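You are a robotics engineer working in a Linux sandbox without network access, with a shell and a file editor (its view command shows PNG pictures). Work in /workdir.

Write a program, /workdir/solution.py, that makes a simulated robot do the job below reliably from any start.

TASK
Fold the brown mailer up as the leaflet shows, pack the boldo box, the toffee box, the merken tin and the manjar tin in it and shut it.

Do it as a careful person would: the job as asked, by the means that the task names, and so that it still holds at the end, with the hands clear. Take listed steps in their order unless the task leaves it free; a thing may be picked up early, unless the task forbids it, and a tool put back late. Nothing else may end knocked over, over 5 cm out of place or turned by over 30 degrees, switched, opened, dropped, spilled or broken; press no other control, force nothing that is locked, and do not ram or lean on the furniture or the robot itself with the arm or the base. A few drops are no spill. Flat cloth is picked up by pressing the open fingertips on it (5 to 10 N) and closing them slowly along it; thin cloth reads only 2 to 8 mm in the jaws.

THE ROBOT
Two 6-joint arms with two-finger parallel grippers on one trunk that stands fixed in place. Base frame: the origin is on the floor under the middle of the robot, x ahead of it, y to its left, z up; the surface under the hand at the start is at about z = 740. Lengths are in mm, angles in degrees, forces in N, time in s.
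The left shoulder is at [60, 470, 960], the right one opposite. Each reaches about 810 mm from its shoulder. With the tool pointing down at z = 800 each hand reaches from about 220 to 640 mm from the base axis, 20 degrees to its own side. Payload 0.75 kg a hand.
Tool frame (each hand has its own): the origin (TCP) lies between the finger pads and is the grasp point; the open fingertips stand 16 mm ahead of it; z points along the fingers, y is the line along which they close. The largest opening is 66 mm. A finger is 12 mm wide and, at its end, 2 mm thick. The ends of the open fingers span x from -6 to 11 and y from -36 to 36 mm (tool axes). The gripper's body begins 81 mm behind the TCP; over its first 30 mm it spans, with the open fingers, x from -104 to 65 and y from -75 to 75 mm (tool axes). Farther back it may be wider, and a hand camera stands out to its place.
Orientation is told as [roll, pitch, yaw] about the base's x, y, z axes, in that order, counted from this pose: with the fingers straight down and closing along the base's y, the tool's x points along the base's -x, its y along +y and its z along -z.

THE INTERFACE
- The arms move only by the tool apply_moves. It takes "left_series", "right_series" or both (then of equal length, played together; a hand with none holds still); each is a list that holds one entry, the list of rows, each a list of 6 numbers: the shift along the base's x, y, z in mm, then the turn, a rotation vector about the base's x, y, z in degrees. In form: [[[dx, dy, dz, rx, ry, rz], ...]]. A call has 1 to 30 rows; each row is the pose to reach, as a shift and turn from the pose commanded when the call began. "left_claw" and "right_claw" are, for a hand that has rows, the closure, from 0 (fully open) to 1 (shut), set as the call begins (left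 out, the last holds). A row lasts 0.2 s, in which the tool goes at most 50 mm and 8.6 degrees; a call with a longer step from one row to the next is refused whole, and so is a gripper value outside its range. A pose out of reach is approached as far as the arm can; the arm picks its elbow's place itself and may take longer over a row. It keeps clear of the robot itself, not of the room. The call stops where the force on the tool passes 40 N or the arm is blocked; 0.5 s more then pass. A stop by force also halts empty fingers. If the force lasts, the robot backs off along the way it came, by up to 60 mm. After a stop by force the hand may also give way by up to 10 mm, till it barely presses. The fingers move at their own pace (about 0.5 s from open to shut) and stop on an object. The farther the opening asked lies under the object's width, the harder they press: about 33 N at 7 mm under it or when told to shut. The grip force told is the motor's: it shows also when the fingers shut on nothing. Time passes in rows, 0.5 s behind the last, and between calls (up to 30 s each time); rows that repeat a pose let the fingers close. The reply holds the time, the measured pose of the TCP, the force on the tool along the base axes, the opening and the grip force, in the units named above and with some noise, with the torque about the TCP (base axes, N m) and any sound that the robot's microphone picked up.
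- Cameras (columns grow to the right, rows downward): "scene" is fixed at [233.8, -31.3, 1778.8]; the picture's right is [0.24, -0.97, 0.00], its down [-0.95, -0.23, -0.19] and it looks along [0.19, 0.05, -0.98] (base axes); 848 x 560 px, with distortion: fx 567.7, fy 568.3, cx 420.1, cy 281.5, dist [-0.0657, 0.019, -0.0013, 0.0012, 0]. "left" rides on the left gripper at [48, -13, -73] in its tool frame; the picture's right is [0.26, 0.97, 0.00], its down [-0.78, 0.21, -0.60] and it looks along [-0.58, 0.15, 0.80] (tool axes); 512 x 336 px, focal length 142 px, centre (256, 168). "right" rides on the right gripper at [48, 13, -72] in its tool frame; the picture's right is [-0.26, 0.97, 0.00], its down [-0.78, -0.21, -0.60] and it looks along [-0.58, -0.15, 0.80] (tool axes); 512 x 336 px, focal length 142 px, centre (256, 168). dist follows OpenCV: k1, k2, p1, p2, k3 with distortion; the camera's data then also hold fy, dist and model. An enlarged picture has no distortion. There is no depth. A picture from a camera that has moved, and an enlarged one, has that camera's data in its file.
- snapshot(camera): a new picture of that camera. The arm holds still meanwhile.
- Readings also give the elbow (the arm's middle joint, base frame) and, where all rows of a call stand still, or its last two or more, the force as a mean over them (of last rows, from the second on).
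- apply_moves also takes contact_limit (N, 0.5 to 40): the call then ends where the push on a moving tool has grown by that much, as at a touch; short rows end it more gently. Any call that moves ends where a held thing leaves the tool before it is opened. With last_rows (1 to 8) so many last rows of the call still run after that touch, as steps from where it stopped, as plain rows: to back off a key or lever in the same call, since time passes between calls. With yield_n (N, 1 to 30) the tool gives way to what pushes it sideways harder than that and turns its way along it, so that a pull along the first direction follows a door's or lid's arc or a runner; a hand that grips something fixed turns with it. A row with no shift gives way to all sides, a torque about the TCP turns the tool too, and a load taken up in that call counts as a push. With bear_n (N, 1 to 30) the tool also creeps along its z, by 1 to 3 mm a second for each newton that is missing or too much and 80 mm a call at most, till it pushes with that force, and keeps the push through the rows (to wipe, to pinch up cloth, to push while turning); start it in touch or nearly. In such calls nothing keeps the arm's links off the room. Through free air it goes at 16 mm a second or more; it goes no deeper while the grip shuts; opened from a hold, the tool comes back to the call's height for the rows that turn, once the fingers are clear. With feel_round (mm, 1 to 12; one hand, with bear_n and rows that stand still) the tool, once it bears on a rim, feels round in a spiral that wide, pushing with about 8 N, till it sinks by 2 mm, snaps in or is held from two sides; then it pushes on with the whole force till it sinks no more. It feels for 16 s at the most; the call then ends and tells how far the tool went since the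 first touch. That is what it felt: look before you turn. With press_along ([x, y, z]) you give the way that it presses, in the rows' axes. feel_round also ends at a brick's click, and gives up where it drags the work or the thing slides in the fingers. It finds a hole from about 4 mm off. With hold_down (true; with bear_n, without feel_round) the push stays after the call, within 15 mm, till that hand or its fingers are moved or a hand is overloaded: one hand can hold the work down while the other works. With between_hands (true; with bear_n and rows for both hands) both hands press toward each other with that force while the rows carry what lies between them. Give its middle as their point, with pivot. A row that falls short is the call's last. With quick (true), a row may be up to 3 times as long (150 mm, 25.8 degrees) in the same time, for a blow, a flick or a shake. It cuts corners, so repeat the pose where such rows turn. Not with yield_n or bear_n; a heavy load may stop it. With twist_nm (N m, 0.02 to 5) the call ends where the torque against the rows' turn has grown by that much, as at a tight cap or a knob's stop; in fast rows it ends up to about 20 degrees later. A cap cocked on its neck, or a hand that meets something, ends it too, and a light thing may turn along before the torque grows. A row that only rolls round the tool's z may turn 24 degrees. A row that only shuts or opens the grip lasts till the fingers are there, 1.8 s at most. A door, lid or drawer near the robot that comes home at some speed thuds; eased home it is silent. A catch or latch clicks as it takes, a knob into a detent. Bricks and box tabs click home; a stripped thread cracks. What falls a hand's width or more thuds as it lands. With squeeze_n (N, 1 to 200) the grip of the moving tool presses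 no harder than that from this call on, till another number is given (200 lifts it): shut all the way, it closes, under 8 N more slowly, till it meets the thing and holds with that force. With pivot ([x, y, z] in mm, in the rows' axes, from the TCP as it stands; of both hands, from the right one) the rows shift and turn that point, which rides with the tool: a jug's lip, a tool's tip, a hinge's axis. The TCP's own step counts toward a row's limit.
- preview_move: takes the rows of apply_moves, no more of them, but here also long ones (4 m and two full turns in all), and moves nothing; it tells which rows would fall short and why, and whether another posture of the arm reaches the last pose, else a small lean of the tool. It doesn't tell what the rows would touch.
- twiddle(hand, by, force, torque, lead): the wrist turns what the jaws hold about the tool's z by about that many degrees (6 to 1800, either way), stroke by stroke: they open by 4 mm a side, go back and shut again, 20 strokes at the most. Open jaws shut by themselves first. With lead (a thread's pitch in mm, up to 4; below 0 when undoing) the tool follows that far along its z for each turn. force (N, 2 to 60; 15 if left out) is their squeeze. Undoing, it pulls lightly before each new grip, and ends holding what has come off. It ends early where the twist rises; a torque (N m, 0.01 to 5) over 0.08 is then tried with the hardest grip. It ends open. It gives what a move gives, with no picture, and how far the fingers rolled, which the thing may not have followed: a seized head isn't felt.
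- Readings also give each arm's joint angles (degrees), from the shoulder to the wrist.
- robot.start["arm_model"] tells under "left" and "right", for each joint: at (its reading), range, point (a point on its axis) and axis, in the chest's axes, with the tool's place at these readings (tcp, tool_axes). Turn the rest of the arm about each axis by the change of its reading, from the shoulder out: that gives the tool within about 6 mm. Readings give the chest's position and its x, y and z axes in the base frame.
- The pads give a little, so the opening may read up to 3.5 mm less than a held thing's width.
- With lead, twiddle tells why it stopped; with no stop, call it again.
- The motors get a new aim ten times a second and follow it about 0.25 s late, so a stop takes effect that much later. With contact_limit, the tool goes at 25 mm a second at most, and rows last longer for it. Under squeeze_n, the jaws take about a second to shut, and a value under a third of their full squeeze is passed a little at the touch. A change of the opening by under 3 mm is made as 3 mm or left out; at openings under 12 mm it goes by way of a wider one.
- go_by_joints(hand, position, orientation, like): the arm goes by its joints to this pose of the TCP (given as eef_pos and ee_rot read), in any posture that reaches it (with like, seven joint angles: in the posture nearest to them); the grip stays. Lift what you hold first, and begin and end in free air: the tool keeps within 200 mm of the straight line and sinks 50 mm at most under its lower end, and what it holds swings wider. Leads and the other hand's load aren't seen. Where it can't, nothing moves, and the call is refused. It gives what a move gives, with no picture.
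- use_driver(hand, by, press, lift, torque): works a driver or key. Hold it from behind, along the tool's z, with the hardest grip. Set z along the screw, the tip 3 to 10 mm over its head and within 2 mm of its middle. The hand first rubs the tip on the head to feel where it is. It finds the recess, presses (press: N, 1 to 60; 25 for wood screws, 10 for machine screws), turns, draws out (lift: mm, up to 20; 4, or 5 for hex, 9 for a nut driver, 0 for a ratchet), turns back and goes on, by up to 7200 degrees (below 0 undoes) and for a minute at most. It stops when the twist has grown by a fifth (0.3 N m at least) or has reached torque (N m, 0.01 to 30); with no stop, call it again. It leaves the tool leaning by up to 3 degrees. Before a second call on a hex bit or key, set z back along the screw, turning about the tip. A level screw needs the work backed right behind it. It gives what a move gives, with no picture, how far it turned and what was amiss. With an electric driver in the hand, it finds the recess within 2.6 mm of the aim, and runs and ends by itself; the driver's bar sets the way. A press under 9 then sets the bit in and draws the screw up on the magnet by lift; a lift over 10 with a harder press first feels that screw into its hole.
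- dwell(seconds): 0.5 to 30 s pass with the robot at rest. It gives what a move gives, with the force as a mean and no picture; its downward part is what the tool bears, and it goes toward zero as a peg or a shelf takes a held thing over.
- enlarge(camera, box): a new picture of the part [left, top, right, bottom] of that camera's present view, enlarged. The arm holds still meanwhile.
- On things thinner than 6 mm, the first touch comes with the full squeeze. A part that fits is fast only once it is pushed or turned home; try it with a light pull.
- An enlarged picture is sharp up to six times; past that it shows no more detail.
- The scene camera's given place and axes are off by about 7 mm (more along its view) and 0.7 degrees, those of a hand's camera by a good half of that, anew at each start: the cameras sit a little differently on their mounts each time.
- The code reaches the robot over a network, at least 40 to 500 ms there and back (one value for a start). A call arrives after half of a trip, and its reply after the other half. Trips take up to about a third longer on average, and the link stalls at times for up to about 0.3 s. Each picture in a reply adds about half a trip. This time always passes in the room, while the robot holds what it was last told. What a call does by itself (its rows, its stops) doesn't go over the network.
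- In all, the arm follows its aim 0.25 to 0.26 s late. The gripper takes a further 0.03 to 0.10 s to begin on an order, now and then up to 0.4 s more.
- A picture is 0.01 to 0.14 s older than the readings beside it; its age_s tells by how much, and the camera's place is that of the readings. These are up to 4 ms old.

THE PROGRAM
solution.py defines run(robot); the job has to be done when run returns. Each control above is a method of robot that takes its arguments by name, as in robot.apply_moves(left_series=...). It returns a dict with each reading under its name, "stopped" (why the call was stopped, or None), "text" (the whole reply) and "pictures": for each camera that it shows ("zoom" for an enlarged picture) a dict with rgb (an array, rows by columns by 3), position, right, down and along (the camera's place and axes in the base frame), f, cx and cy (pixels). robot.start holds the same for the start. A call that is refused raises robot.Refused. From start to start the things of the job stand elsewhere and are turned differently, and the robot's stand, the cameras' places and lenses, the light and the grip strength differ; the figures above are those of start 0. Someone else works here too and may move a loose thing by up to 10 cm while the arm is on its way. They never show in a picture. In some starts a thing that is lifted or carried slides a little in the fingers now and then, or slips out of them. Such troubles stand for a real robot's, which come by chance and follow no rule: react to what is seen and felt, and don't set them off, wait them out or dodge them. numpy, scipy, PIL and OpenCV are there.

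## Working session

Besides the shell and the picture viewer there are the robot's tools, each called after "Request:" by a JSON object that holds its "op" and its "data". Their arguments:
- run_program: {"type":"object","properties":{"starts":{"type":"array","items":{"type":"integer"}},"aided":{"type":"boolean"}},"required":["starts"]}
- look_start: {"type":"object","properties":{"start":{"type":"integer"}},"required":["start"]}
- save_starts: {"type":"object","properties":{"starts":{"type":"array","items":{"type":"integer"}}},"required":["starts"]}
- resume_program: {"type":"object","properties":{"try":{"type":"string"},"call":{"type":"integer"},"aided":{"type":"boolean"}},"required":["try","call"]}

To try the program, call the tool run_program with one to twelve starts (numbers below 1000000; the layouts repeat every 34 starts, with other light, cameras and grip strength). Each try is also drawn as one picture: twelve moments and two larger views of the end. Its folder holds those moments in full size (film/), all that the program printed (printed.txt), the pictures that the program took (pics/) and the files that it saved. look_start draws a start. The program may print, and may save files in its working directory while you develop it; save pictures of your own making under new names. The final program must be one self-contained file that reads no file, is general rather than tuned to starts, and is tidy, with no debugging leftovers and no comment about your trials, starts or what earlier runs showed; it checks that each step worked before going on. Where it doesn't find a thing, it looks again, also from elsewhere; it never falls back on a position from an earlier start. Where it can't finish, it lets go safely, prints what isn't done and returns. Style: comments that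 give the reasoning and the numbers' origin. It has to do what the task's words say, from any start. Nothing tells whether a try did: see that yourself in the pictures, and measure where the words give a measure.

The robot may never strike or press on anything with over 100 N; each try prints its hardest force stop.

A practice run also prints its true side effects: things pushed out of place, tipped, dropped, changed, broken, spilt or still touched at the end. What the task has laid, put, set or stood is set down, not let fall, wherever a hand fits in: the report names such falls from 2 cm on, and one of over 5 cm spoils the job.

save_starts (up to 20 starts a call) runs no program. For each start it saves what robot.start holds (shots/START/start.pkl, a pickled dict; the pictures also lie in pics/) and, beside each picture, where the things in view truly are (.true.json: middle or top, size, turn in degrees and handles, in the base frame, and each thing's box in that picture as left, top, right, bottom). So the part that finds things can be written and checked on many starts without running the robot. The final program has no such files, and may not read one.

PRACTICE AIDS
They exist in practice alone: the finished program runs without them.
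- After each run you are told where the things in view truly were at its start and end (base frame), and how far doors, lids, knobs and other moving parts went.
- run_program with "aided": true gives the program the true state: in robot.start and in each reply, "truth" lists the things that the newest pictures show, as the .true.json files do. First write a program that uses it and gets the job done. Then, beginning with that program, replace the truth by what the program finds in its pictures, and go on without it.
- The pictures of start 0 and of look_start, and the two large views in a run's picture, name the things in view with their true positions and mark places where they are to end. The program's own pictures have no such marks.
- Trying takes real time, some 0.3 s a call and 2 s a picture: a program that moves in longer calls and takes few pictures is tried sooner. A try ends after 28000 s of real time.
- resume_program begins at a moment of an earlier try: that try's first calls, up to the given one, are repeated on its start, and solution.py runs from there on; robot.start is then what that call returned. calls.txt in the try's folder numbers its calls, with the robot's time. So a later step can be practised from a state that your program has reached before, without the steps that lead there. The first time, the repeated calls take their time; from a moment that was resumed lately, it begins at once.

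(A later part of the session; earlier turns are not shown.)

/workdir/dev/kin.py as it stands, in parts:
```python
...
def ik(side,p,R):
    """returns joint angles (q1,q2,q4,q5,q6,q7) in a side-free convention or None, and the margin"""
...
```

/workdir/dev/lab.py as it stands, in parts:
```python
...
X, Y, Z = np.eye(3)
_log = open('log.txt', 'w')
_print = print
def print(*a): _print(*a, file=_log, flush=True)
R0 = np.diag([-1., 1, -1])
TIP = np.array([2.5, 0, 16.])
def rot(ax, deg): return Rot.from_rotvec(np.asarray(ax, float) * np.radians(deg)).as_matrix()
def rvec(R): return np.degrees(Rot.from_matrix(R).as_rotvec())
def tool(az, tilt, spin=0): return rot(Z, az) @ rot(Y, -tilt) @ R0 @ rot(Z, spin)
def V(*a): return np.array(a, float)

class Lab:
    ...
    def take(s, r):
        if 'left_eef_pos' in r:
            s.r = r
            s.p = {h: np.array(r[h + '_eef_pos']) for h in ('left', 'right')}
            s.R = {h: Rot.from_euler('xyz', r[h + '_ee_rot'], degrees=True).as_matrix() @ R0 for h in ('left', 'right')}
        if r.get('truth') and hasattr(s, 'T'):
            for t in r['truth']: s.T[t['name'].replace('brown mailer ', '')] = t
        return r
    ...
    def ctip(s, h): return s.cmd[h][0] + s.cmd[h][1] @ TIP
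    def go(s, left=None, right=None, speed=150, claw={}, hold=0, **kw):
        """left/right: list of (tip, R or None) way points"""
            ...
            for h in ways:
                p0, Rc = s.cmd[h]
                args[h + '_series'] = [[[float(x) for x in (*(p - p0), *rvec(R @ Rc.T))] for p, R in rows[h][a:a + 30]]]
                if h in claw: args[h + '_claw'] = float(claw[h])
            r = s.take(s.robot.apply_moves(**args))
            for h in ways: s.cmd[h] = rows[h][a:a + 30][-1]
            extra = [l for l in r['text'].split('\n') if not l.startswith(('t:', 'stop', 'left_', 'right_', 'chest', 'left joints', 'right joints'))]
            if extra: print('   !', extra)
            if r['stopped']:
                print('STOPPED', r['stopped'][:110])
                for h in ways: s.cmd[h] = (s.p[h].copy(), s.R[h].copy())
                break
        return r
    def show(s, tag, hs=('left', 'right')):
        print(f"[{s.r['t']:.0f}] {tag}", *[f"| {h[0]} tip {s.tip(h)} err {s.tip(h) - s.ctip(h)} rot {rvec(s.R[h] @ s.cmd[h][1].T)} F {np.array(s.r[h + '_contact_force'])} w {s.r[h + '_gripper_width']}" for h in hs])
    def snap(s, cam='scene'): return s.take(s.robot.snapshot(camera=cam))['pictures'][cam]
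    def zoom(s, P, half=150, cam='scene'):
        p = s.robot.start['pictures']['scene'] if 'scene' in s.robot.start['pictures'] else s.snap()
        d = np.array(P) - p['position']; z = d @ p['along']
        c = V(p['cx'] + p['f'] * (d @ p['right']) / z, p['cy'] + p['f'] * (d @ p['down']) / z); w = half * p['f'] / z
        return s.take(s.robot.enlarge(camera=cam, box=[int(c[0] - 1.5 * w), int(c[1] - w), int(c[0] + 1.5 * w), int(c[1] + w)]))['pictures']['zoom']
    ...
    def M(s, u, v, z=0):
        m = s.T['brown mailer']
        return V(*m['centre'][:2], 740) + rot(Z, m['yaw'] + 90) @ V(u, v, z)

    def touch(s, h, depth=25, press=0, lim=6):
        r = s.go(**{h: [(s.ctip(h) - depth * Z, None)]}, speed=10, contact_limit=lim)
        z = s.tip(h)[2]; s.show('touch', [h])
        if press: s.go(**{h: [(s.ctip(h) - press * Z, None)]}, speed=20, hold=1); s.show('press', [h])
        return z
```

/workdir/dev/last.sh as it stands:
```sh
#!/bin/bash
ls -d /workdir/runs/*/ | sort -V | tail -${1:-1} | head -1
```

View /workdir/tmp/v.png

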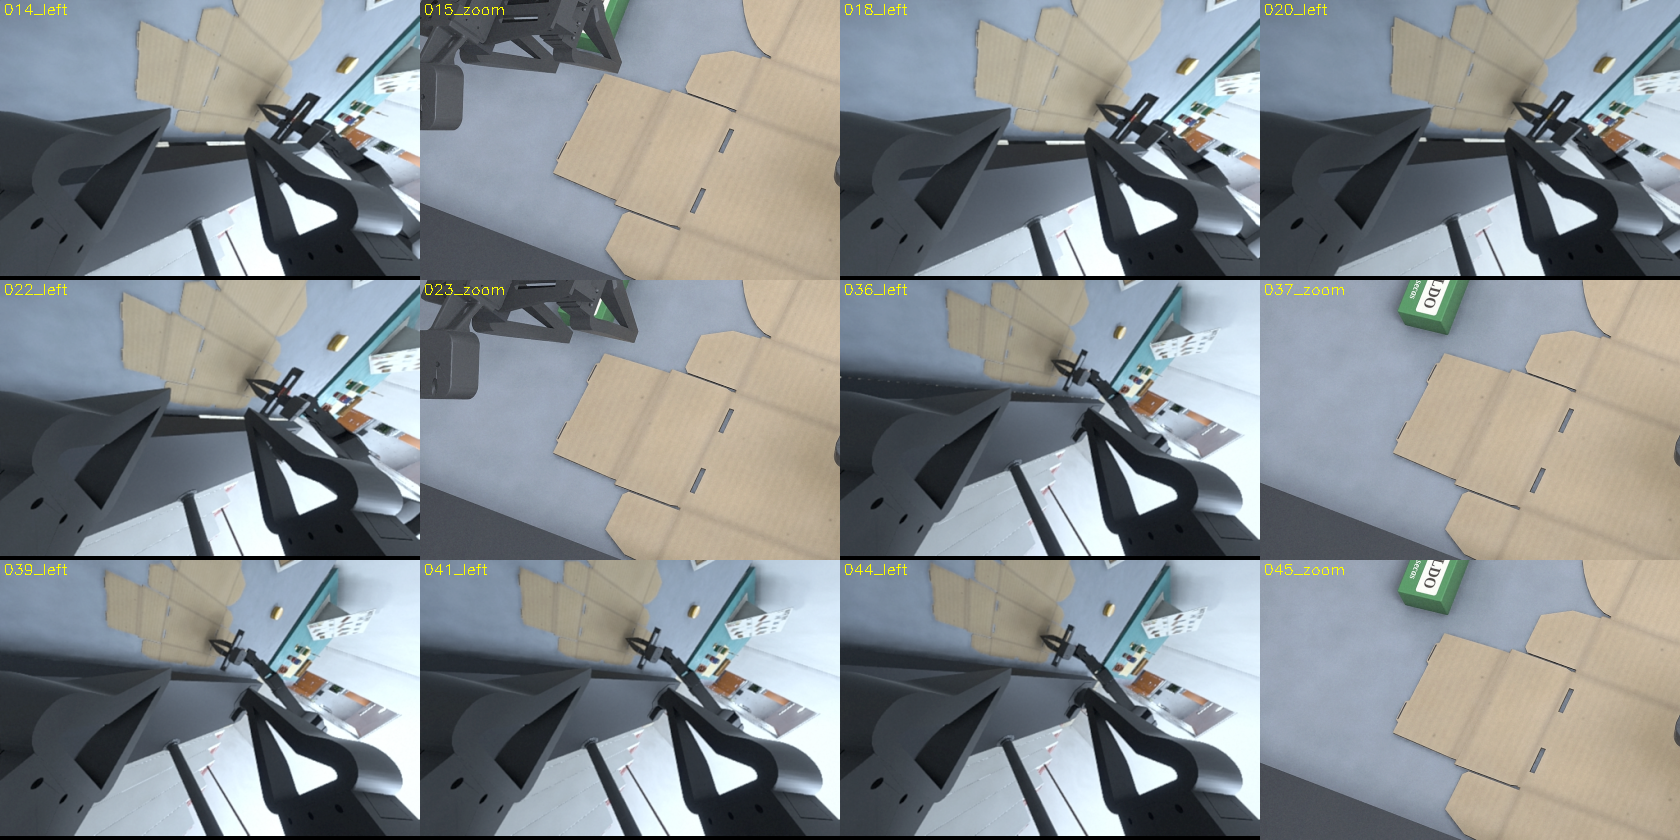

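```bash
cd /workdir/dev && python3 - <<'EOF'
s=open('lab.py').read()
s=s.replace("            if r['stopped']:\n","            if 'out of reach' in r['text']: raise RuntimeError(r['text'][-300:])\n            if r['stopped']:\n")
open('lab.py','w').write(s)
EOF
cat > e1.py <<'EOF'
def run(robot):
    L = Lab(robot); M = L.M; M0 = M(0,0,0); H=['right']
    RR = tool(90, 35)
    L.go(left=[(M(0, 270, 120), tool(-90, 30, -90))], right=[(M(0, -60, 80), RR)], claw={'left': 0, 'right': 1}); L.show('above')
    P = M0 + V(0, -60, 80)
    for name, d in (('x', X), ('y', Y), ('z', Z)):
        for k in (20, 0, -2, -4, -6, -20, 0):
            L.go(right=[(P + k * d, RR)], speed=60); L.show(f'{name}{k}', H)
    L.take(robot.dwell(seconds=3)); L.show('dwell', H)
    L.go(right=[(P - 65 * Z, RR)]); L.show('low', H)
    for k in range(8):
        L.go(right=[(L.ctip('right') - 2 * Z, RR)]); L.show('step', H)
    L.take(robot.dwell(seconds=3)); L.show('dwell', H)
    L.go(right=[(P, RR)]); L.show('up', H)
    L.go(right=[(P - 65 * Z, RR)]); L.show('low', H)
    L.touch('right')
    L.go(right=[(None, None)], hold=9, bear_n=12, press_along=[0,0,-1], hold_down=True); L.show('bear', H); print(L.r['text'])
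    L.take(robot.dwell(seconds=3)); L.show('dwell', H)
    L.go(left=[(M(0, 270, 100), None)]); L.show('other')
    L.go(right=[(P, RR)]); L.show('up', H)
    L.go(right=[(P - 30 * Z, RR)]); L.show('down', H)
EOF
cat lab.py e1.py > ../solution.py
```

```text
(no output)
```

Request:
{"op": "run_program", "data": {"starts": [20], "aided": true}}

```text
start 20: the program ran to its end; ended at 56 s after 41 calls; force stops 0; side effects: none; picture: runs/007_start20/film.png
truly, at the start (base frame, mm): brown mailer middle [313.0, 2.0, 741.0], turned -90.0 degrees; boldo box middle [413.0, 261.0, 755.0], turned -174.0 degrees; brown mailer inside top [317.0, 2.0, 743.0], turned -90.0 degrees; toffee box middle [558.0, 157.0, 751.0], turned 59.0 degrees; merken tin middle [308.0, -301.0, 755.0], turned -153.0 degrees; manjar tin middle [527.0, -396.0, 755.0], turned -165.0 degrees; brown mailer left outer wall middle [312.0, 135.0, 741.0], turned to -0.0 degrees (shut 90.0, open 0.0); brown mailer left back ear middle [397.0, 128.0, 741.0], turned to 0.0 degrees (shut 90.0, open 0.0); brown mailer left wall top middle [312.0, 168.0, 741.0], turned to 0.0 degrees (shut 90.0, open 0.0); brown mailer left inner wall middle [311.0, 200.0, 741.0], turned to 0.0 degrees (shut 90.0, open 0.0); brown mailer left front ear middle [227.0, 127.0, 741.0], turned to -0.0 degrees (shut 90.0, open 0.0); brown mailer back wall middle [399.0, 3.0, 741.0], turned to -0.0 degrees (shut 90.0, open 0.0); brown mailer front wall middle [227.0, 2.0, 741.0], turned to 0.0 degrees (shut 90.0, open 0.0); brown mailer left lid wing middle [483.0, 117.0, 741.0], turned to 0.0 degrees (shut 90.0, open 0.0); brown mailer right inner wall middle [314.0, -196.0, 741.0], turned to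 0.0 degrees (shut 90.0, open 0.0); brown mailer right wall top middle [314.0, -164.0, 741.0], turned to 0.0 degrees (shut 90.0, open 0.0)
truly, at the end (base frame, mm): brown mailer middle [314.0, 5.0, 742.0], turned -90.0 degrees; boldo box middle [413.0, 261.0, 755.0], turned -174.0 degrees; brown mailer inside top [318.0, 5.0, 743.0], turned -90.0 degrees; toffee box middle [558.0, 157.0, 751.0], turned 59.0 degrees; merken tin middle [308.0, -301.0, 755.0], turned -153.0 degrees; manjar tin middle [527.0, -396.0, 755.0], turned -165.0 degrees; brown mailer right outer wall middle [315.0, -128.0, 742.0], turned to 0.0 degrees (shut 90.0, open 0.0); brown mailer right wall top middle [315.0, -161.0, 742.0], turned to -0.0 degrees (shut 90.0, open 0.0); brown mailer right front ear middle [230.0, -120.0, 742.0], turned to 0.0 degrees (shut 90.0, open 0.0); brown mailer right back ear middle [400.0, -119.0, 742.0], turned to 0.0 degrees (shut 90.0, open 0.0); brown mailer front wall middle [229.0, 5.0, 742.0], turned to 0.1 degrees (shut 90.0, open 0.0); brown mailer back wall middle [401.0, 6.0, 741.0], turned to 0.0 degrees (shut 90.0, open 0.0); brown mailer right inner wall middle [315.0, -193.0, 742.0], turned to -0.0 degrees (shut 90.0, open 0.0); brown mailer left inner wall middle [313.0, 203.0, 742.0], turned to -0.0 degrees (shut 90.0, open 0.0); brown mailer left wall top middle [314.0, 171.0, 742.0], turned to 0.0 degrees (shut 90.0, open 0.0); brown mailer left outer wall middle [314.0, 138.0, 742.0], turned to 0.1 degrees (shut 90.0, open 0.0)
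truly, parts that move: brown mailer left outer wall turns from 90 (shut) to 0 (open) degrees: -0 at the start, -0 to 0.1 on the way, 0.1 at the end; brown mailer left back ear turns from 90 (shut) to 0 (open) degrees: 0 at the start, 0 to 0 on the way, 0 at the end; brown mailer left wall top turns from 90 (shut) to 0 (open) degrees: 0 at the start, 0 to 0 on the way, 0 at the end; brown mailer left inner wall turns from 90 (shut) to 0 (open) degrees: 0 at the start, 0 to 0 on the way, -0 at the end; brown mailer left front ear turns from 90 (shut) to 0 (open) degrees: -0 at the start, -0 to -0 on the way, -0 at the end; brown mailer back wall turns from 90 (shut) to 0 (open) degrees: -0 at the start, -0 to -0 on the way, 0 at the end; brown mailer front wall turns from 90 (shut) to 0 (open) degrees: 0 at the start, 0 to 0.1 on the way, 0.1 at the end; brown mailer left lid wing turns from 90 (shut) to 0 (open) degrees: 0 at the start, 0 to 0 on the way, 0 at the end
```

```bash
cd /workdir; D=$(dev/last.sh); cat $D/log.txt | grep -v "^left_\|^chest"
```

```text
[3] above | l tip [311.7 270.8 866. ] err [-1.3 -1.2  6. ] rot [ 0.5  0.3 -0.5] F [ 5.6 -1.7  0.1] w 66.0 | r tip [311.7 -62.9 821.6] err [-1.3 -4.9  1.6] rot [-0.9  0.3  0.6] F [-5.1 -4.6  3.7] w 0.0
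[4] x20 | r tip [329.8 -62.9 820.3] err [-3.2 -4.9  0.3] rot [-0.8  0.4  0.5] F [-8.8 -8.2  3.8] w 0.0
[5] x0 | r tip [310.5 -60.9 812.8] err [-2.5 -2.9 -7.2] rot [-1.4  1.2  0.6] F [ 9.6 10.3 -6.8] w 0.0
[6] x-2 | r tip [309.6 -61.4 813.1] err [-1.4 -3.4 -6.9] rot [-1.4  1.   0.5] F [ 9.8 10.2 -6.9] w 0.0
[7] x-4 | r tip [307.3 -61.  813.1] err [-1.7 -3.  -6.9] rot [-1.4  1.   0.5] F [10.1  9.4 -5.7] w 0.0
[8] x-6 | r tip [305.1 -61.7 812.8] err [-1.9 -3.7 -7.2] rot [-1.4  1.1  0.4] F [ 9.9 10.4 -6.6] w 0.0
[9] x-20 | r tip [291.1 -61.2 813.9] err [-1.9 -3.2 -6.1] rot [-1.4  0.9  0.6] F [ 8.9  8.4 -5.9] w 0.0
[10] x0 | r tip [310.1 -62.3 819.5] err [-2.9 -4.3 -0.5] rot [-0.8  0.5  0.2] F [-7.9 -7.2  2.4] w 0.0
[11] y20 | r tip [310.1 -43.6 819.7] err [-2.9 -5.6 -0.3] rot [-0.9  0.4  0.3] F [-8.2 -9.1  2.3] w 0.0
[13] y0 | r tip [311.  -60.  811.7] err [-2.  -2.  -8.3] rot [-1.4  0.8  0.5] F [ 7.9  9.8 -6.5] w 0.0
[14] y-2 | r tip [310.5 -61.7 812.3] err [-2.5 -1.7 -7.7] rot [-1.4  0.7  0.5] F [ 7.5  9.9 -6.8] w 0.0
[14] y-4 | r tip [310.8 -64.  812.5] err [-2.2 -2.  -7.5] rot [-1.4  0.7  0.5] F [ 8.7 10.5 -7.6] w 0.0
[15] y-6 | r tip [311.2 -66.1 813.3] err [-1.8 -2.1 -6.7] rot [-1.3  0.7  0.5] F [ 6.8  9.5 -8.3] w 0.0
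[16] y-20 | r tip [311.2 -79.7 813.8] err [-1.8 -1.7 -6.2] rot [-1.3  0.7  0.5] F [ 8.1  9.3 -7.1] w 0.0
[18] y0 | r tip [309.4 -63.5 820.2] err [-3.6 -5.5  0.2] rot [-0.9  0.6  0.5] F [-6.9 -8.4  3.1] w 0.0
[19] z20 | r tip [308.6 -65.3 827. ] err [ -4.4  -7.3 -13. ] rot [-1.9  1.3  0.3] F [ 0.3 -0.4 -8.1] w 0.0
[20] z0 | r tip [311.3 -60.4 823.4] err [-1.7 -2.4  3.4] rot [-0.6  0.4  0.6] F [-1.7 -3.1  4.7] w 0.0
[21] z-2 | r tip [312.2 -60.2 821.2] err [-0.8 -2.2  3.2] rot [-0.6  0.3  0.5] F [-2.  -2.3  5.2] w 0.0
[22] z-4 | r tip [312.3 -60.1 819.1] err [-0.7 -2.1  3.1] rot [-0.6  0.3  0.5] F [-1.5 -2.6  5.4] w 0.0
[23] z-6 | r tip [312.9 -59.5 818.3] err [-0.1 -1.5  4.3] rot [-0.4  0.2  0.5] F [0.7 0.2 5.8] w 0.0
[24] z-20 | r tip [313.1 -58.5 805. ] err [ 0.1 -0.5  5. ] rot [-0.3  0.1  0.7] F [1.7 2.1 4.6] w 0.0
[25] z0 | r tip [310.3 -63.5 810.1] err [-2.7 -5.5 -9.9] rot [-1.6  1.   0.2] F [ 3.6  3.9 -8.6] w 0.0
[29] dwell | r tip [310.5 -63.2 811. ] err [-2.5 -5.2 -9. ] rot [-1.5  1.   0.4] F [ 3.   3.8 -8. ] w 0.0
[30] low | r tip [311.8 -59.9 760.9] err [-1.2 -1.9  5.9] rot [-0.4  0.2  0.8] F [ 0.5 -1.1  4.7] w 0.0
[31] step | r tip [312.3 -59.4 758.5] err [-0.7 -1.4  5.5] rot [-0.3  0.2  0.6] F [0.9 0.5 4. ] w 0.0
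[32] step | r tip [311.8 -59.8 755.8] err [-1.2 -1.8  4.8] rot [-0.3  0.2  0.6] F [ 0.3 -1.   5.2] w 0.0
[33] step | r tip [311.8 -60.  753.9] err [-1.2 -2.   4.9] rot [-0.3  0.2  0.5] F [-0.4 -1.7  4.7] w 0.0
[34] step | r tip [311.7 -60.3 751.5] err [-1.3 -2.3  4.5] rot [-0.3  0.2  0.6] F [ 0.2 -1.2  4.4] w 0.0
[35] step | r tip [311.3 -60.5 749. ] err [-1.7 -2.5  4. ] rot [-0.4  0.3  0.4] F [-0.8 -3.   5.6] w 0.0
[36] step | r tip [311.5 -59.9 748.7] err [-1.5 -1.9  5.7] rot [-0.3  0.2  0.4] F [-3.9 -5.9  9.3] w 0.0
[36] step | r tip [311.9 -59.2 748.5] err [-1.1 -1.2  7.5] rot [-0.   0.2  0.3] F [-5.4 -7.  12.4] w 0.0
[37] step | r tip [312.5 -58.5 748.5] err [-0.5 -0.5  9.5] rot [0.2 0.1 0.3] F [-4.3 -7.4 14.1] w 0.0
[41] dwell | r tip [312.7 -58.2 748.5] err [-0.3 -0.2  9.5] rot [0.3 0.1 0.4] F [-5.  -6.7 14.1] w 0.0
[42] up | r tip [308.9 -63.8 811.2] err [-4.1 -5.8 -8.8] rot [-1.6  1.2  0.3] F [ 2.4  2.9 -8.1] w 0.0
[44] low | r tip [311.7 -59.4 759.9] err [-1.3 -1.4  4.9] rot [-0.5  0.2  0.6] F [-0.5 -2.   4.6] w 0.0
STOPPED stopped in row 9 (right hand): the force on the tool changed by as much as was asked; the commanded pose now l
[46] touch | r tip [311.2 -59.5 748.5] err [0. 0. 0.] rot [0. 0. 0.] F [ 0.2  2.7 -1.4] w 0.0
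[49] bear | r tip [313.  -57.  748.4] err [ 1.8  2.6 -0.1] rot [ 0.6 -0.2 -0.1] F [-5.5 -9.2 17.7] w 0.0
t: 48.9
right_eef_pos: [313.1, -64.2, 762.9]
right_ee_rot: [0.2, -35.4, 90.3]
right_contact_force: [-5.5, -9.2, 17.7]
right_mean force: [-5.37, -7.07, 14.14]
right_still pressing with: 12
right_wrist_torque: [-0.08, 0.11, 0.14]
right_gripper_width: 0.0
right_grip_force: 25.2
right_joint angles: [48.8, 34.3, 0.0, 111.7, 75.7, 23.5, -110.5]
right_elbow: [203.9, -305.9, 1173.9]
right joints allow a turn about the tool's z of: [280.0, -60.0]
[53] dwell | r tip [313.1 -56.6 748.4] err [ 1.9  2.9 -0.1] rot [ 0.7 -0.3 -0. ] F [-4.5 -5.5 16.3] w 0.0
[54] other | l tip [313.8 274.8 849.5] err [-1.2 -2.2  9.5] rot [ 0.1 -0.2 -0.5] F [1.3 1.  4.9] w 66.0 | r tip [313.2 -56.6 748.4] err [ 2.   2.9 -0.1] rot [ 0.7 -0.3 -0. ] F [-2.9 -5.9 16.2] w 0.0
[55] up | r tip [312.4 -60.6 799.4] err [ -0.6  -2.6 -20.6] rot [-0.9  0.7 -0.1] F [ 5.1  6.4 -7.9] w 0.0
[56] down | r tip [314.2 -57.2 783.5] err [ 1.2  0.8 -6.5] rot [ 0.2 -0.2  0.5] F [2.6 1.7 4.1] w 0.0
```

```bash
cd /workdir/dev && cat > e1.py <<'EOF'
def run(robot):
    L = Lab(robot); M = L.M; M0 = M(0,0,0)
    rng = np.random.default_rng(1)
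    data = []
    def rec(h, pic=None):
        data.append(dict(h=h, cmd=L.cmd[h], r={k: v for k, v in L.r.items() if k not in ('pictures', 'truth', 'text')}, pic=pic))
    park = {'left': V(330, 400, 960), 'right': V(330, -400, 960)}
    L.go(left=[(park['left'], R0)], right=[(park['right'], R0)], speed=200)
    L.zoom(M(80, 0), 220)
    am = robot.start['arm_model']
    for h, sd in (('left', 1), ('right', -1)):
        n = 0
        while n < 30:
            R = tool(-sd * rng.uniform(0, 150), rng.uniform(0, 45), rng.uniform(-90, 90))
            p = V(rng.uniform(250, 480), sd * rng.uniform(-60, 240), rng.uniform(810, 900))
            ok = True; p0, Ra = L.ctip(h), L.cmd[h][1]; dv = rvec(R @ Ra.T)
            for t in np.linspace(0, 1, 20):
                Rt = rot(dv, t) @ Ra
                q, m = ik(sd, p0 + (p - p0) * t - Rt @ TIP, Rt)
                if q is None or m < 5 or q[4] < 20 or abs(q[3]) > 100: ok = False
                c = p0 + (p - p0) * t + Rt @ V(-104, 0, -130)
                if c[0] < 230 or c[0] > 560: ok = False
            if not ok: continue
            n += 1
            try:
                L.go(**{h: [(p, R)]}, speed=200); rec(h, L.snap(h))
                for k in range(2):
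                    L.go(**{h: [(L.ctip(h) + rng.uniform(-8, 8, 3), None)]}, speed=60); rec(h)
            except RuntimeError as e:
                print(e); pickle.dump((am, L.T, data), open('data.pkl', 'wb')); return
        L.go(**{h: [(L.ctip(h) + 50 * Z, None), (park[h], R0)]}, speed=200)
    pickle.dump((am, L.T, data), open('data.pkl', 'wb'))
EOF
sed -n '/^def ik/,/^def tool/p' kin.py | head -n -1 > ikpart.py; cat lab.py ikpart.py e1.py > ../solution.py
```

```text
(no output)
```

Request:
{"op": "run_program", "data": {"starts": [20,23,14], "aided": true}}

```text
start 20: the simulator could not run this start; take another

start 23: the simulator could not run this start; take another

start 14: the simulator could not run this start; take another
```

```bash
cd /workdir; ls runs; cat runs/0{08,09,10}*/log.txt; ls -la runs/0{08,09,10}*/data.pkl
```

```text
003_start10
004_start35
005_start20
006_start20
007_start20
008_start14
008_start20
008_start23cat: 'runs/009*/log.txt': No such file or directory
cat: 'runs/010*/log.txt': No such file or directory
ls: cannot access 'runs/008*/data.pkl': No such file or directory
ls: cannot access 'runs/009*/data.pkl': No such file or directory
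ls: cannot access 'runs/010*/data.pkl': No such file or directory
```

```bash
cd /workdir; ls -laR runs/008_start20 | head -40; cat runs/008_start20/calls.txt | tail -5; cat runs/008_start20/printed.txt | tail; for d in runs/008_*; do ls $d/pics | wc -l; done; ps aux | head -20
```

```text
runs/008_start20:
total 24
drwxr-xr-x  4 agent agent 4096 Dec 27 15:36 .
drwxr-xr-x 10 agent agent 4096 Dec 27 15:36 ..
drwxr-xr-x  2 agent agent 4096 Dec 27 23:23 .link
-rw-r--r--  1 agent agent    0 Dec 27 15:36 log.txt
drwxr-xr-x  2 agent agent 4096 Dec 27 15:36 pics
-rw-r--r--  1 agent agent    0 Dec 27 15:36 printed.txt
-rw-r--r--  1 agent agent 7414 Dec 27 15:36 solution.py

runs/008_start20/.link:
total 660
drwxr-xr-x 2 agent agent 4096 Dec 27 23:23 .
drwxr-xr-x 4 agent agent 4096 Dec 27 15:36 ..
-rw-r--r-- 1 agent agent 5888 Jan  1  1970 answer0
-rw-r--r-- 1 agent agent 4692 Jan  1  1970 answer1
-rw-r--r-- 1 agent agent 4446 Jan  1  1970 answer10
-rw-r--r-- 1 agent agent 4468 Jan  1  1970 answer11
-rw-r--r-- 1 agent agent 2923 Jan  1  1970 answer12
-rw-r--r-- 1 agent agent 4460 Jan  1  1970 answer13
-rw-r--r-- 1 agent agent 4462 Jan  1  1970 answer14
-rw-r--r-- 1 agent agent 4479 Jan  1  1970 answer15
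-rw-r--r-- 1 agent agent 2936 Jan  1  1970 answer16
-rw-r--r-- 1 agent agent 4477 Jan  1  1970 answer17
-rw-r--r-- 1 agent agent 4477 Jan  1  1970 answer18
-rw-r--r-- 1 agent agent 4512 Jan  1  1970 answer19
-rw-r--r-- 1 agent agent 3105 Jan  1  1970 answer2
-rw-r--r-- 1 agent agent 2973 Jan  1  1970 answer20
-rw-r--r-- 1 agent agent 4470 Jan  1  1970 answer21
-rw-r--r-- 1 agent agent 4512 Jan  1  1970 answer22
-rw-r--r-- 1 agent agent 4491 Jan  1  1970 answer23
-rw-r--r-- 1 agent agent 2948 Jan  1  1970 answer24
-rw-r--r-- 1 agent agent 4505 Jan  1  1970 answer25
-rw-r--r-- 1 agent agent 4497 Jan  1  1970 answer26
-rw-r--r-- 1 agent agent 4492 Jan  1  1970 answer27
-rw-r--r-- 1 agent agent 2939 Jan  1  1970 answer28
-rw-r--r-- 1 agent agent 4488 Jan  1  1970 answer29
-rw-r--r-- 1 agent agent 4514 Jan  1  1970 answer3
-rw-r--r-- 1 agent agent 4490 Jan  1  1970 answer30
-rw-r--r-- 1 agent agent 4469 Jan  1  1970 answer31
36
36
36
USER       PID %CPU %MEM    VSZ   RSS TTY      STAT START   TIME COMMAND
root         1  0.2  0.3  64696 12808 ?        S<Ll 15:17   1:17 /process_api --firecracker-init --addr 0.0.0.0:2024 --max-ws-buffer-size 32768 --block-local-connections --log-vsock-port 5002 --control-vsock-port 5001 --listen-vsock-port 2024 --tcp-readiness-only --auth-required
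root         2  0.0  0.0      0     0 ?        S    15:17   0:00 [kthreadd]
root         3  0.0  0.0      0     0 ?        S    15:17   0:00 [pool_workqueue_release]
root         4  0.0  0.0      0     0 ?        I<   15:17   0:00 [kworker/R-rcu_gp]
root         5  0.0  0.0      0     0 ?        I<   15:17   0:00 [kworker/R-sync_wq]
root         6  0.0  0.0      0     0 ?        I<   15:17   0:00 [kworker/R-kvfree_rcu_reclaim]
root         7  0.0  0.0      0     0 ?        I<   15:17   0:00 [kworker/R-slub_flushwq]
root         8  0.0  0.0      0     0 ?        I<   15:17   0:00 [kworker/R-netns]
root        10  0.0  0.0      0     0 ?        I<   15:17   0:00 [kworker/0:0H-kblockd]
root        12  0.0  0.0      0     0 ?        I    15:17   0:00 [kworker/u8:0-ext4-rsv-conversion]
root        13  0.0  0.0      0     0 ?        I<   15:17   0:00 [kworker/R-mm_percpu_wq]
root        14  0.0  0.0      0     0 ?        S    15:17   0:00 [ksoftirqd/0]
root        15  0.0  0.0      0     0 ?        I    15:17   0:01 [rcu_preempt]
root        16  0.0  0.0      0     0 ?        S    15:17   0:00 [rcu_exp_par_gp_kthread_worker/0]
root        17  0.0  0.0      0     0 ?        S    15:17   0:00 [rcu_exp_gp_kthread_worker]
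root        18  0.0  0.0      0     0 ?        S    15:17   0:00 [migration/0]
root        19  0.0  0.0      0     0 ?        I<   15:17   0:00 [kworker/R-vmap_drain]
root        20  0.0  0.0      0     0 ?        I<   15:17   0:00 [kworker/R-vmap_drain_helpers]
root        21  0.0  0.0      0     0 ?        S    15:17   0:00 [cpuhp/0]cat: runs/008_start20/calls.txt: No such file or directory
```

```bash
cd /workdir/dev
cat > dog.py <<'EOF'

import threading as _th, os as _os, sys as _sys, time as _time, faulthandler as _fh
_inner_run = run
def run(robot):
    """practice only: end the process if it computes for 120 s without a call, or runs past the limit"""
    beat = [_time.time()]; t0 = _time.time()
    class Watched:
        def __getattr__(s, k):
            f = getattr(robot, k)
            if k in ('start', 'Refused'): return f
            def g(*a, **kw):
                beat[0] = None
                try: return f(*a, **kw)
                finally: beat[0] = _time.time()
            return g
    def dog():
        while True:
            _time.sleep(2); b = beat[0]
            if (b and _time.time() - b > 120) or _time.time() - t0 > globals().get('LIMIT', 900):
                _fh.dump_traceback(file=open('dog.txt', 'w')); _os._exit(3)
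    _th.Thread(target=dog, daemon=True).start()
    _inner_run(Watched())
EOF
python3 - <<'EOF'
import numpy as np
exec(open('lab.py').read().replace("open('log.txt', 'w')","__import__('sys').stdout")); exec(open('ikpart.py').read())
rng=np.random.default_rng(1); plan={}
def good(sd,p0,Ra,p,R):
    dv=rvec(R@Ra.T)
    for t in np.linspace(0,1,20):
        Rt=rot(dv,t)@Ra; q,m=ik(sd,p0+(p-p0)*t-Rt@TIP,Rt); c=p0+(p-p0)*t+Rt@V(-104,0,-130)
        if q is None or m<5 or q[4]<20 or abs(q[3])>100 or c[0]<230 or c[0]>560: return False
    return True
p0,Ra,sd=V(330,400,960),R0,1
for n in range(30):
    for tries in range(1500):
        R=tool(-sd*rng.uniform(0,150),rng.uniform(0,45),rng.uniform(-90,90)); p=V(rng.uniform(250,480),sd*rng.uniform(-60,240),rng.uniform(810,900))
        if good(sd,p0,Ra,p,R): break
    else: print('sampler stuck after',n,'poses; its own start pose passes the test:',good(sd,p0,Ra,p0,Ra)); break
    p0,Ra=p+rng.uniform(-8,8,3)+rng.uniform(-8,8,3),R
import pickle
for h,sd in (('left',1),('right',-1)):
    p0,Ra=V(330,400*sd,960),R0; plan[h]=[]
    for tries in range(3000):
        R=tool(-sd*rng.uniform(0,150),rng.uniform(0,45),rng.uniform(-90,90)); p=V(rng.uniform(250,480),sd*rng.uniform(-60,240),rng.uniform(810,900))
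        if good(sd,p0,Ra,p,R): plan[h].append((np.round(p).tolist(),np.round(rvec(R),2).tolist())); p0,Ra=p,R
        if len(plan[h])==24: break
open('plan.py','w').write('PLAN = '+repr(plan)+'\n'); print({h:len(v) for h,v in plan.items()})
EOF
cat > e1.py <<'EOF'
LIMIT = 700
def run(robot):
    L = Lab(robot); M = L.M
    rng = np.random.default_rng(1); data = []
    def rec(h, pic=None):
        data.append(dict(h=h, cmd=L.cmd[h], r={k: v for k, v in L.r.items() if k not in ('pictures', 'truth', 'text')}, pic=pic))
    park = {'left': V(330, 400, 960), 'right': V(330, -400, 960)}
    L.go(left=[(park['left'], R0)], right=[(park['right'], R0)], speed=200)
    L.zoom(M(80, 0), 220)
    try:
        for h in ('left', 'right'):
            for p, rv in PLAN[h]:
                L.go(**{h: [(p, rot(rv, 1))]}, speed=200); rec(h, L.snap(h))
                L.go(**{h: [(L.ctip(h) + rng.uniform(-8, 8, 3), None)]}, speed=60); rec(h)
            L.go(**{h: [(L.ctip(h) + 50 * Z, None), (park[h], R0)]}, speed=200)
    except RuntimeError as e: print(e)
    pickle.dump((robot.start['arm_model'], L.T, data), open('data.pkl', 'wb'))
EOF
cat lab.py plan.py e1.py dog.py > ../solution.py
```

```text
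sampler stuck after 14 poses; its own start pose passes the test: False
{'left': 24, 'right': 24}
```

Request:
{"op": "run_program", "data": {"starts": [20,23,14], "aided": true}}

```text
start 20: the program ran to its end; ended at 193 s after 148 calls; force stops 0; side effects: none; picture: runs/009_start20/film.png
truly, at the start (base frame, mm): brown mailer middle [313.0, 2.0, 741.0], turned -90.0 degrees; boldo box middle [413.0, 261.0, 755.0], turned -174.0 degrees; brown mailer inside top [317.0, 2.0, 743.0], turned -90.0 degrees; toffee box middle [558.0, 157.0, 751.0], turned 59.0 degrees; merken tin middle [308.0, -301.0, 755.0], turned -153.0 degrees; manjar tin middle [527.0, -396.0, 755.0], turned -165.0 degrees; brown mailer left outer wall middle [312.0, 135.0, 741.0], turned to -0.0 degrees (shut 90.0, open 0.0); brown mailer left back ear middle [397.0, 128.0, 741.0], turned to 0.0 degrees (shut 90.0, open 0.0); brown mailer left wall top middle [312.0, 168.0, 741.0], turned to 0.0 degrees (shut 90.0, open 0.0); brown mailer left inner wall middle [311.0, 200.0, 741.0], turned to 0.0 degrees (shut 90.0, open 0.0); brown mailer left front ear middle [227.0, 127.0, 741.0], turned to -0.0 degrees (shut 90.0, open 0.0); brown mailer back wall middle [399.0, 3.0, 741.0], turned to -0.0 degrees (shut 90.0, open 0.0); brown mailer front wall middle [227.0, 2.0, 741.0], turned to 0.0 degrees (shut 90.0, open 0.0); brown mailer left lid wing middle [483.0, 117.0, 741.0], turned to 0.0 degrees (shut 90.0, open 0.0); brown mailer right inner wall middle [314.0, -196.0, 741.0], turned to 0.0 degrees (shut 90.0, open 0.0); brown mailer right wall top middle [314.0, -164.0, 741.0], turned to 0.0 degrees (shut 90.0, open 0.0)
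truly, at the end (base frame, mm): brown mailer middle [313.0, 2.0, 741.0], turned -90.0 degrees; boldo box middle [413.0, 261.0, 755.0], turned -174.0 degrees; brown mailer inside top [317.0, 2.0, 743.0], turned -90.0 degrees; toffee box middle [558.0, 157.0, 751.0], turned 59.0 degrees; merken tin middle [308.0, -301.0, 755.0], turned -153.0 degrees; manjar tin middle [527.0, -396.0, 755.0], turned -165.0 degrees; brown mailer right inner wall middle [314.0, -196.0, 741.0], turned to 0.0 degrees (shut 90.0, open 0.0); brown mailer left inner wall middle [311.0, 200.0, 741.0], turned to 0.0 degrees (shut 90.0, open 0.0); brown mailer right wall top middle [314.0, -164.0, 741.0], turned to 0.0 degrees (shut 90.0, open 0.0); brown mailer left wall top middle [312.0, 168.0, 741.0], turned to 0.0 degrees (shut 90.0, open 0.0); brown mailer left outer wall middle [312.0, 135.0, 741.0], turned to -0.0 degrees (shut 90.0, open 0.0); brown mailer right outer wall middle [313.0, -131.0, 741.0], turned to -0.0 degrees (shut 90.0, open 0.0); brown mailer left back ear middle [397.0, 128.0, 741.0], turned to 0.0 degrees (shut 90.0, open 0.0); brown mailer right back ear middle [398.0, -122.0, 741.0], turned to 0.0 degrees (shut 90.0, open 0.0); brown mailer right front ear middle [229.0, -123.0, 741.0], turned to -0.0 degrees (shut 90.0, open 0.0); brown mailer left front ear middle [227.0, 127.0, 741.0], turned to -0.0 degrees (shut 90.0, open 0.0)
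truly, parts that move: brown mailer left outer wall turns from 90 (shut) to 0 (open) degrees: -0 at the start, -0 to -0 on the way, -0 at the end; brown mailer left back ear turns from 90 (shut) to 0 (open) degrees: 0 at the start, 0 to 0 on the way, 0 at the end; brown mailer left wall top turns from 90 (shut) to 0 (open) degrees: 0 at the start, 0 to 0 on the way, 0 at the end; brown mailer left inner wall turns from 90 (shut) to 0 (open) degrees: 0 at the start, 0 to 0 on the way, 0 at the end; brown mailer left front ear turns from 90 (shut) to 0 (open) degrees: -0 at the start, -0 to -0 on the way, -0 at the end; brown mailer back wall turns from 90 (shut) to 0 (open) degrees: -0 at the start, -0 to -0 on the way, -0 at the end; brown mailer front wall turns from 90 (shut) to 0 (open) degrees: 0 at the start, 0 to 0 on the way, 0 at the end; brown mailer left lid wing turns from 90 (shut) to 0 (open) degrees: 0 at the start, 0 to 0 on the way, 0 at the end

start 23: the program ran to its end; ended at 216 s after 148 calls; force stops 0; side effects: none; picture: runs/009_start23/film.png
truly, at the start (base frame, mm): brown mailer middle [358.0, -11.0, 741.0], turned -96.0 degrees; boldo box middle [606.0, 305.0, 755.0], turned 84.0 degrees; brown mailer inside top [362.0, -12.0, 743.0], turned -96.0 degrees; toffee box middle [384.0, 352.0, 751.0], turned 166.0 degrees; merken tin middle [440.0, -312.0, 755.0], turned -35.0 degrees; manjar tin middle [524.0, -247.0, 755.0], turned -176.0 degrees; brown mailer left inner wall middle [379.0, 186.0, 741.0], turned to 0.0 degrees (shut 90.0, open 0.0); brown mailer right outer wall middle [343.0, -143.0, 741.0], turned to -0.0 degrees (shut 90.0, open 0.0); brown mailer left wall top middle [376.0, 154.0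, 741.0], turned to 0.0 degrees (shut 90.0, open 0.0); brown mailer right wall top middle [340.0, -176.0, 741.0], turned to 0.0 degrees (shut 90.0, open 0.0); brown mailer right front ear middle [260.0, -126.0, 741.0], turned to -0.0 degrees (shut 90.0, open 0.0); brown mailer left outer wall middle [372.0, 121.0, 741.0], turned to -0.0 degrees (shut 90.0, open 0.0); brown mailer right inner wall middle [336.0, -208.0, 741.0], turned to 0.0 degrees (shut 90.0, open 0.0); brown mailer right back ear middle [428.0, -145.0, 741.0], turned to 0.0 degrees (shut 90.0, open 0.0); brown mailer left front ear middle [287.0, 122.0, 741.0], turned to -0.0 degrees (shut 90.0, open 0.0); brown mailer left back ear middle [455.0, 104.0, 741.0], turned to 0.0 degrees (shut 90.0, open 0.0)
truly, at the end (base frame, mm): brown mailer middle [358.0, -11.0, 741.0], turned -96.0 degrees; boldo box middle [606.0, 305.0, 755.0], turned 84.0 degrees; brown mailer inside top [362.0, -12.0, 743.0], turned -96.0 degrees; toffee box middle [384.0, 352.0, 751.0], turned 166.0 degrees; merken tin middle [440.0, -312.0, 755.0], turned -35.0 degrees; manjar tin middle [524.0, -247.0, 755.0], turned -176.0 degrees; brown mailer right inner wall middle [336.0, -208.0, 741.0], turned to 0.0 degrees (shut 90.0, open 0.0); brown mailer right wall top middle [340.0, -176.0, 741.0], turned to 0.0 degrees (shut 90.0, open 0.0); brown mailer left inner wall middle [379.0, 186.0, 741.0], turned to 0.0 degrees (shut 90.0, open 0.0); brown mailer right outer wall middle [343.0, -143.0, 741.0], turned to -0.0 degrees (shut 90.0, open 0.0); brown mailer left wall top middle [376.0, 154.0, 741.0], turned to 0.0 degrees (shut 90.0, open 0.0); brown mailer right back ear middle [428.0, -145.0, 741.0], turned to 0.0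 degrees (shut 90.0, open 0.0); brown mailer right front ear middle [260.0, -126.0, 741.0], turned to -0.0 degrees (shut 90.0, open 0.0); brown mailer left front ear middle [287.0, 122.0, 741.0], turned to -0.0 degrees (shut 90.0, open 0.0); brown mailer left outer wall middle [372.0, 121.0, 741.0], turned to -0.0 degrees (shut 90.0, open 0.0); brown mailer right lid wing middle [516.0, -143.0, 741.0], turned to 0.0 degrees (shut 90.0, open 0.0)
truly, parts that move: brown mailer left inner wall turns from 90 (shut) to 0 (open) degrees: 0 at the start, 0 to 0 on the way, 0 at the end; brown mailer right outer wall turns from 90 (shut) to 0 (open) degrees: -0 at the start, -0 to -0 on the way, -0 at the end; brown mailer left wall top turns from 90 (shut) to 0 (open) degrees: 0 at the start, 0 to 0 on the way, 0 at the end; brown mailer right wall top turns from 90 (shut) to 0 (open) degrees: 0 at the start, 0 to 0 on the way, 0 at the end; brown mailer right front ear turns from 90 (shut) to 0 (open) degrees: -0 at the start, -0 to -0 on the way, -0 at the end; brown mailer left outer wall turns from 90 (shut) to 0 (open) degrees: -0 at the start, -0 to -0 on the way, -0 at the end; brown mailer right inner wall turns from 90 (shut) to 0 (open) degrees: 0 at the start, 0 to 0 on the way, 0 at the end; brown mailer right back ear turns from 90 (shut) to 0 (open) degrees: 0 at the start, 0 to 0 on the way, 0 at the end

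start 14: the program ran to its end; ended at 179 s after 148 calls; force stops 0; side effects: none; picture: runs/009_start14/film.png
truly, at the start (base frame, mm): brown mailer middle [333.0, 17.0, 741.0], turned -104.0 degrees; boldo box middle [327.0, 416.0, 755.0], turned 42.0 degrees; brown mailer inside top [337.0, 16.0, 743.0], turned -104.0 degrees; toffee box middle [390.0, 308.0, 751.0], turned 103.0 degrees; merken tin middle [424.0, -280.0, 755.0], turned 101.0 degrees; manjar tin middle [530.0, -280.0, 755.0], turned 155.0 degrees; brown mailer left front ear middle [282.0, 159.0, 741.0], turned to -0.0 degrees (shut 90.0, open 0.0); brown mailer left outer wall middle [366.0, 146.0, 741.0], turned to -0.0 degrees (shut 90.0, open 0.0); brown mailer left wall top middle [374.0, 178.0, 741.0], turned to 0.0 degrees (shut 90.0, open 0.0); brown mailer left inner wall middle [382.0, 209.0, 741.0], turned to 0.0 degrees (shut 90.0, open 0.0); brown mailer right outer wall middle [300.0, -111.0, 741.0], turned to -0.0 degrees (shut 90.0, open 0.0); brown mailer right front ear middle [220.0, -82.0, 741.0], turned to -0.0 degrees (shut 90.0, open 0.0); brown mailer front wall middle [250.0, 39.0, 741.0], turned to 0.0 degrees (shut 90.0, open 0.0); brown mailer right wall top middle [292.0, -143.0, 741.0], turned to 0.0 degrees (shut 90.0, open 0.0); brown mailer left back ear middle [446.0, 117.0, 741.0], turned to 0.0 degrees (shut 90.0, open 0.0); brown mailer right inner wall middle [284.0, -174.0, 741.0], turned to 0.0 degrees (shut 90.0, open 0.0)
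truly, at the end (base frame, mm): brown mailer middle [333.0, 17.0, 741.0], turned -104.0 degrees; boldo box middle [327.0, 416.0, 755.0], turned 42.0 degrees; brown mailer inside top [337.0, 16.0, 743.0], turned -104.0 degrees; toffee box middle [390.0, 308.0, 751.0], turned 103.0 degrees; merken tin middle [424.0, -280.0, 755.0], turned 101.0 degrees; manjar tin middle [530.0, -280.0, 755.0], turned 155.0 degrees; brown mailer left inner wall middle [382.0, 209.0, 741.0], turned to 0.0 degrees (shut 90.0, open 0.0); brown mailer right inner wall middle [284.0, -174.0, 741.0], turned to 0.0 degrees (shut 90.0, open 0.0); brown mailer left wall top middle [374.0, 178.0, 741.0], turned to 0.0 degrees (shut 90.0, open 0.0); brown mailer left front ear middle [282.0, 159.0, 741.0], turned to -0.0 degrees (shut 90.0, open 0.0); brown mailer right wall top middle [292.0, -143.0, 741.0], turned to 0.0 degrees (shut 90.0, open 0.0); brown mailer left outer wall middle [366.0, 146.0, 741.0], turned to -0.0 degrees (shut 90.0, open 0.0); brown mailer right back ear middle [384.0, -124.0, 741.0], turned to 0.0 degrees (shut 90.0, open 0.0); brown mailer right outer wall middle [300.0, -111.0, 741.0], turned to -0.0 degrees (shut 90.0, open 0.0); brown mailer right lid wing middle [471.0, -135.0, 741.0], turned to 0.0 degrees (shut 90.0, open 0.0); brown mailer left back ear middle [446.0, 117.0, 741.0], turned to 0.0 degrees (shut 90.0, open 0.0)
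truly, parts that move: brown mailer left front ear turns from 90 (shut) to 0 (open) degrees: -0 at the start, -0 to -0 on the way, -0 at the end; brown mailer left outer wall turns from 90 (shut) to 0 (open) degrees: -0 at the start, -0 to -0 on the way, -0 at the end; brown mailer left wall top turns from 90 (shut) to 0 (open) degrees: 0 at the start, 0 to 0 on the way, 0 at the end; brown mailer left inner wall turns from 90 (shut) to 0 (open) degrees: 0 at the start, 0 to 0 on the way, 0 at the end; brown mailer right outer wall turns from 90 (shut) to 0 (open) degrees: -0 at the start, -0 to -0 on the way, -0 at the end; brown mailer right front ear turns from 90 (shut) to 0 (open) degrees: -0 at the start, -0 to -0 on the way, -0 at the end; brown mailer front wall turns from 90 (shut) to 0 (open) degrees: 0 at the start, 0 to 0 on the way, 0 at the end; brown mailer right wall top turns from 90 (shut) to 0 (open) degrees: 0 at the start, 0 to 0 on the way, 0 at the end
```

```bash
cd /workdir; ls runs; cat runs/009*/log.txt; ls -la runs/009*/data.pkl
```

```text
003_start10
004_start35
005_start20
006_start20
007_start20
008_start14
008_start20
008_start23
009_start14
009_start20
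009_start23
-rw-r--r-- 1 agent agent 24918806 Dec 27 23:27 runs/009_start14/data.pkl
-rw-r--r-- 1 agent agent 24918801 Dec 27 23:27 runs/009_start20/data.pkl
-rw-r--r-- 1 agent agent 24918798 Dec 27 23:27 runs/009_start23/data.pkl
```

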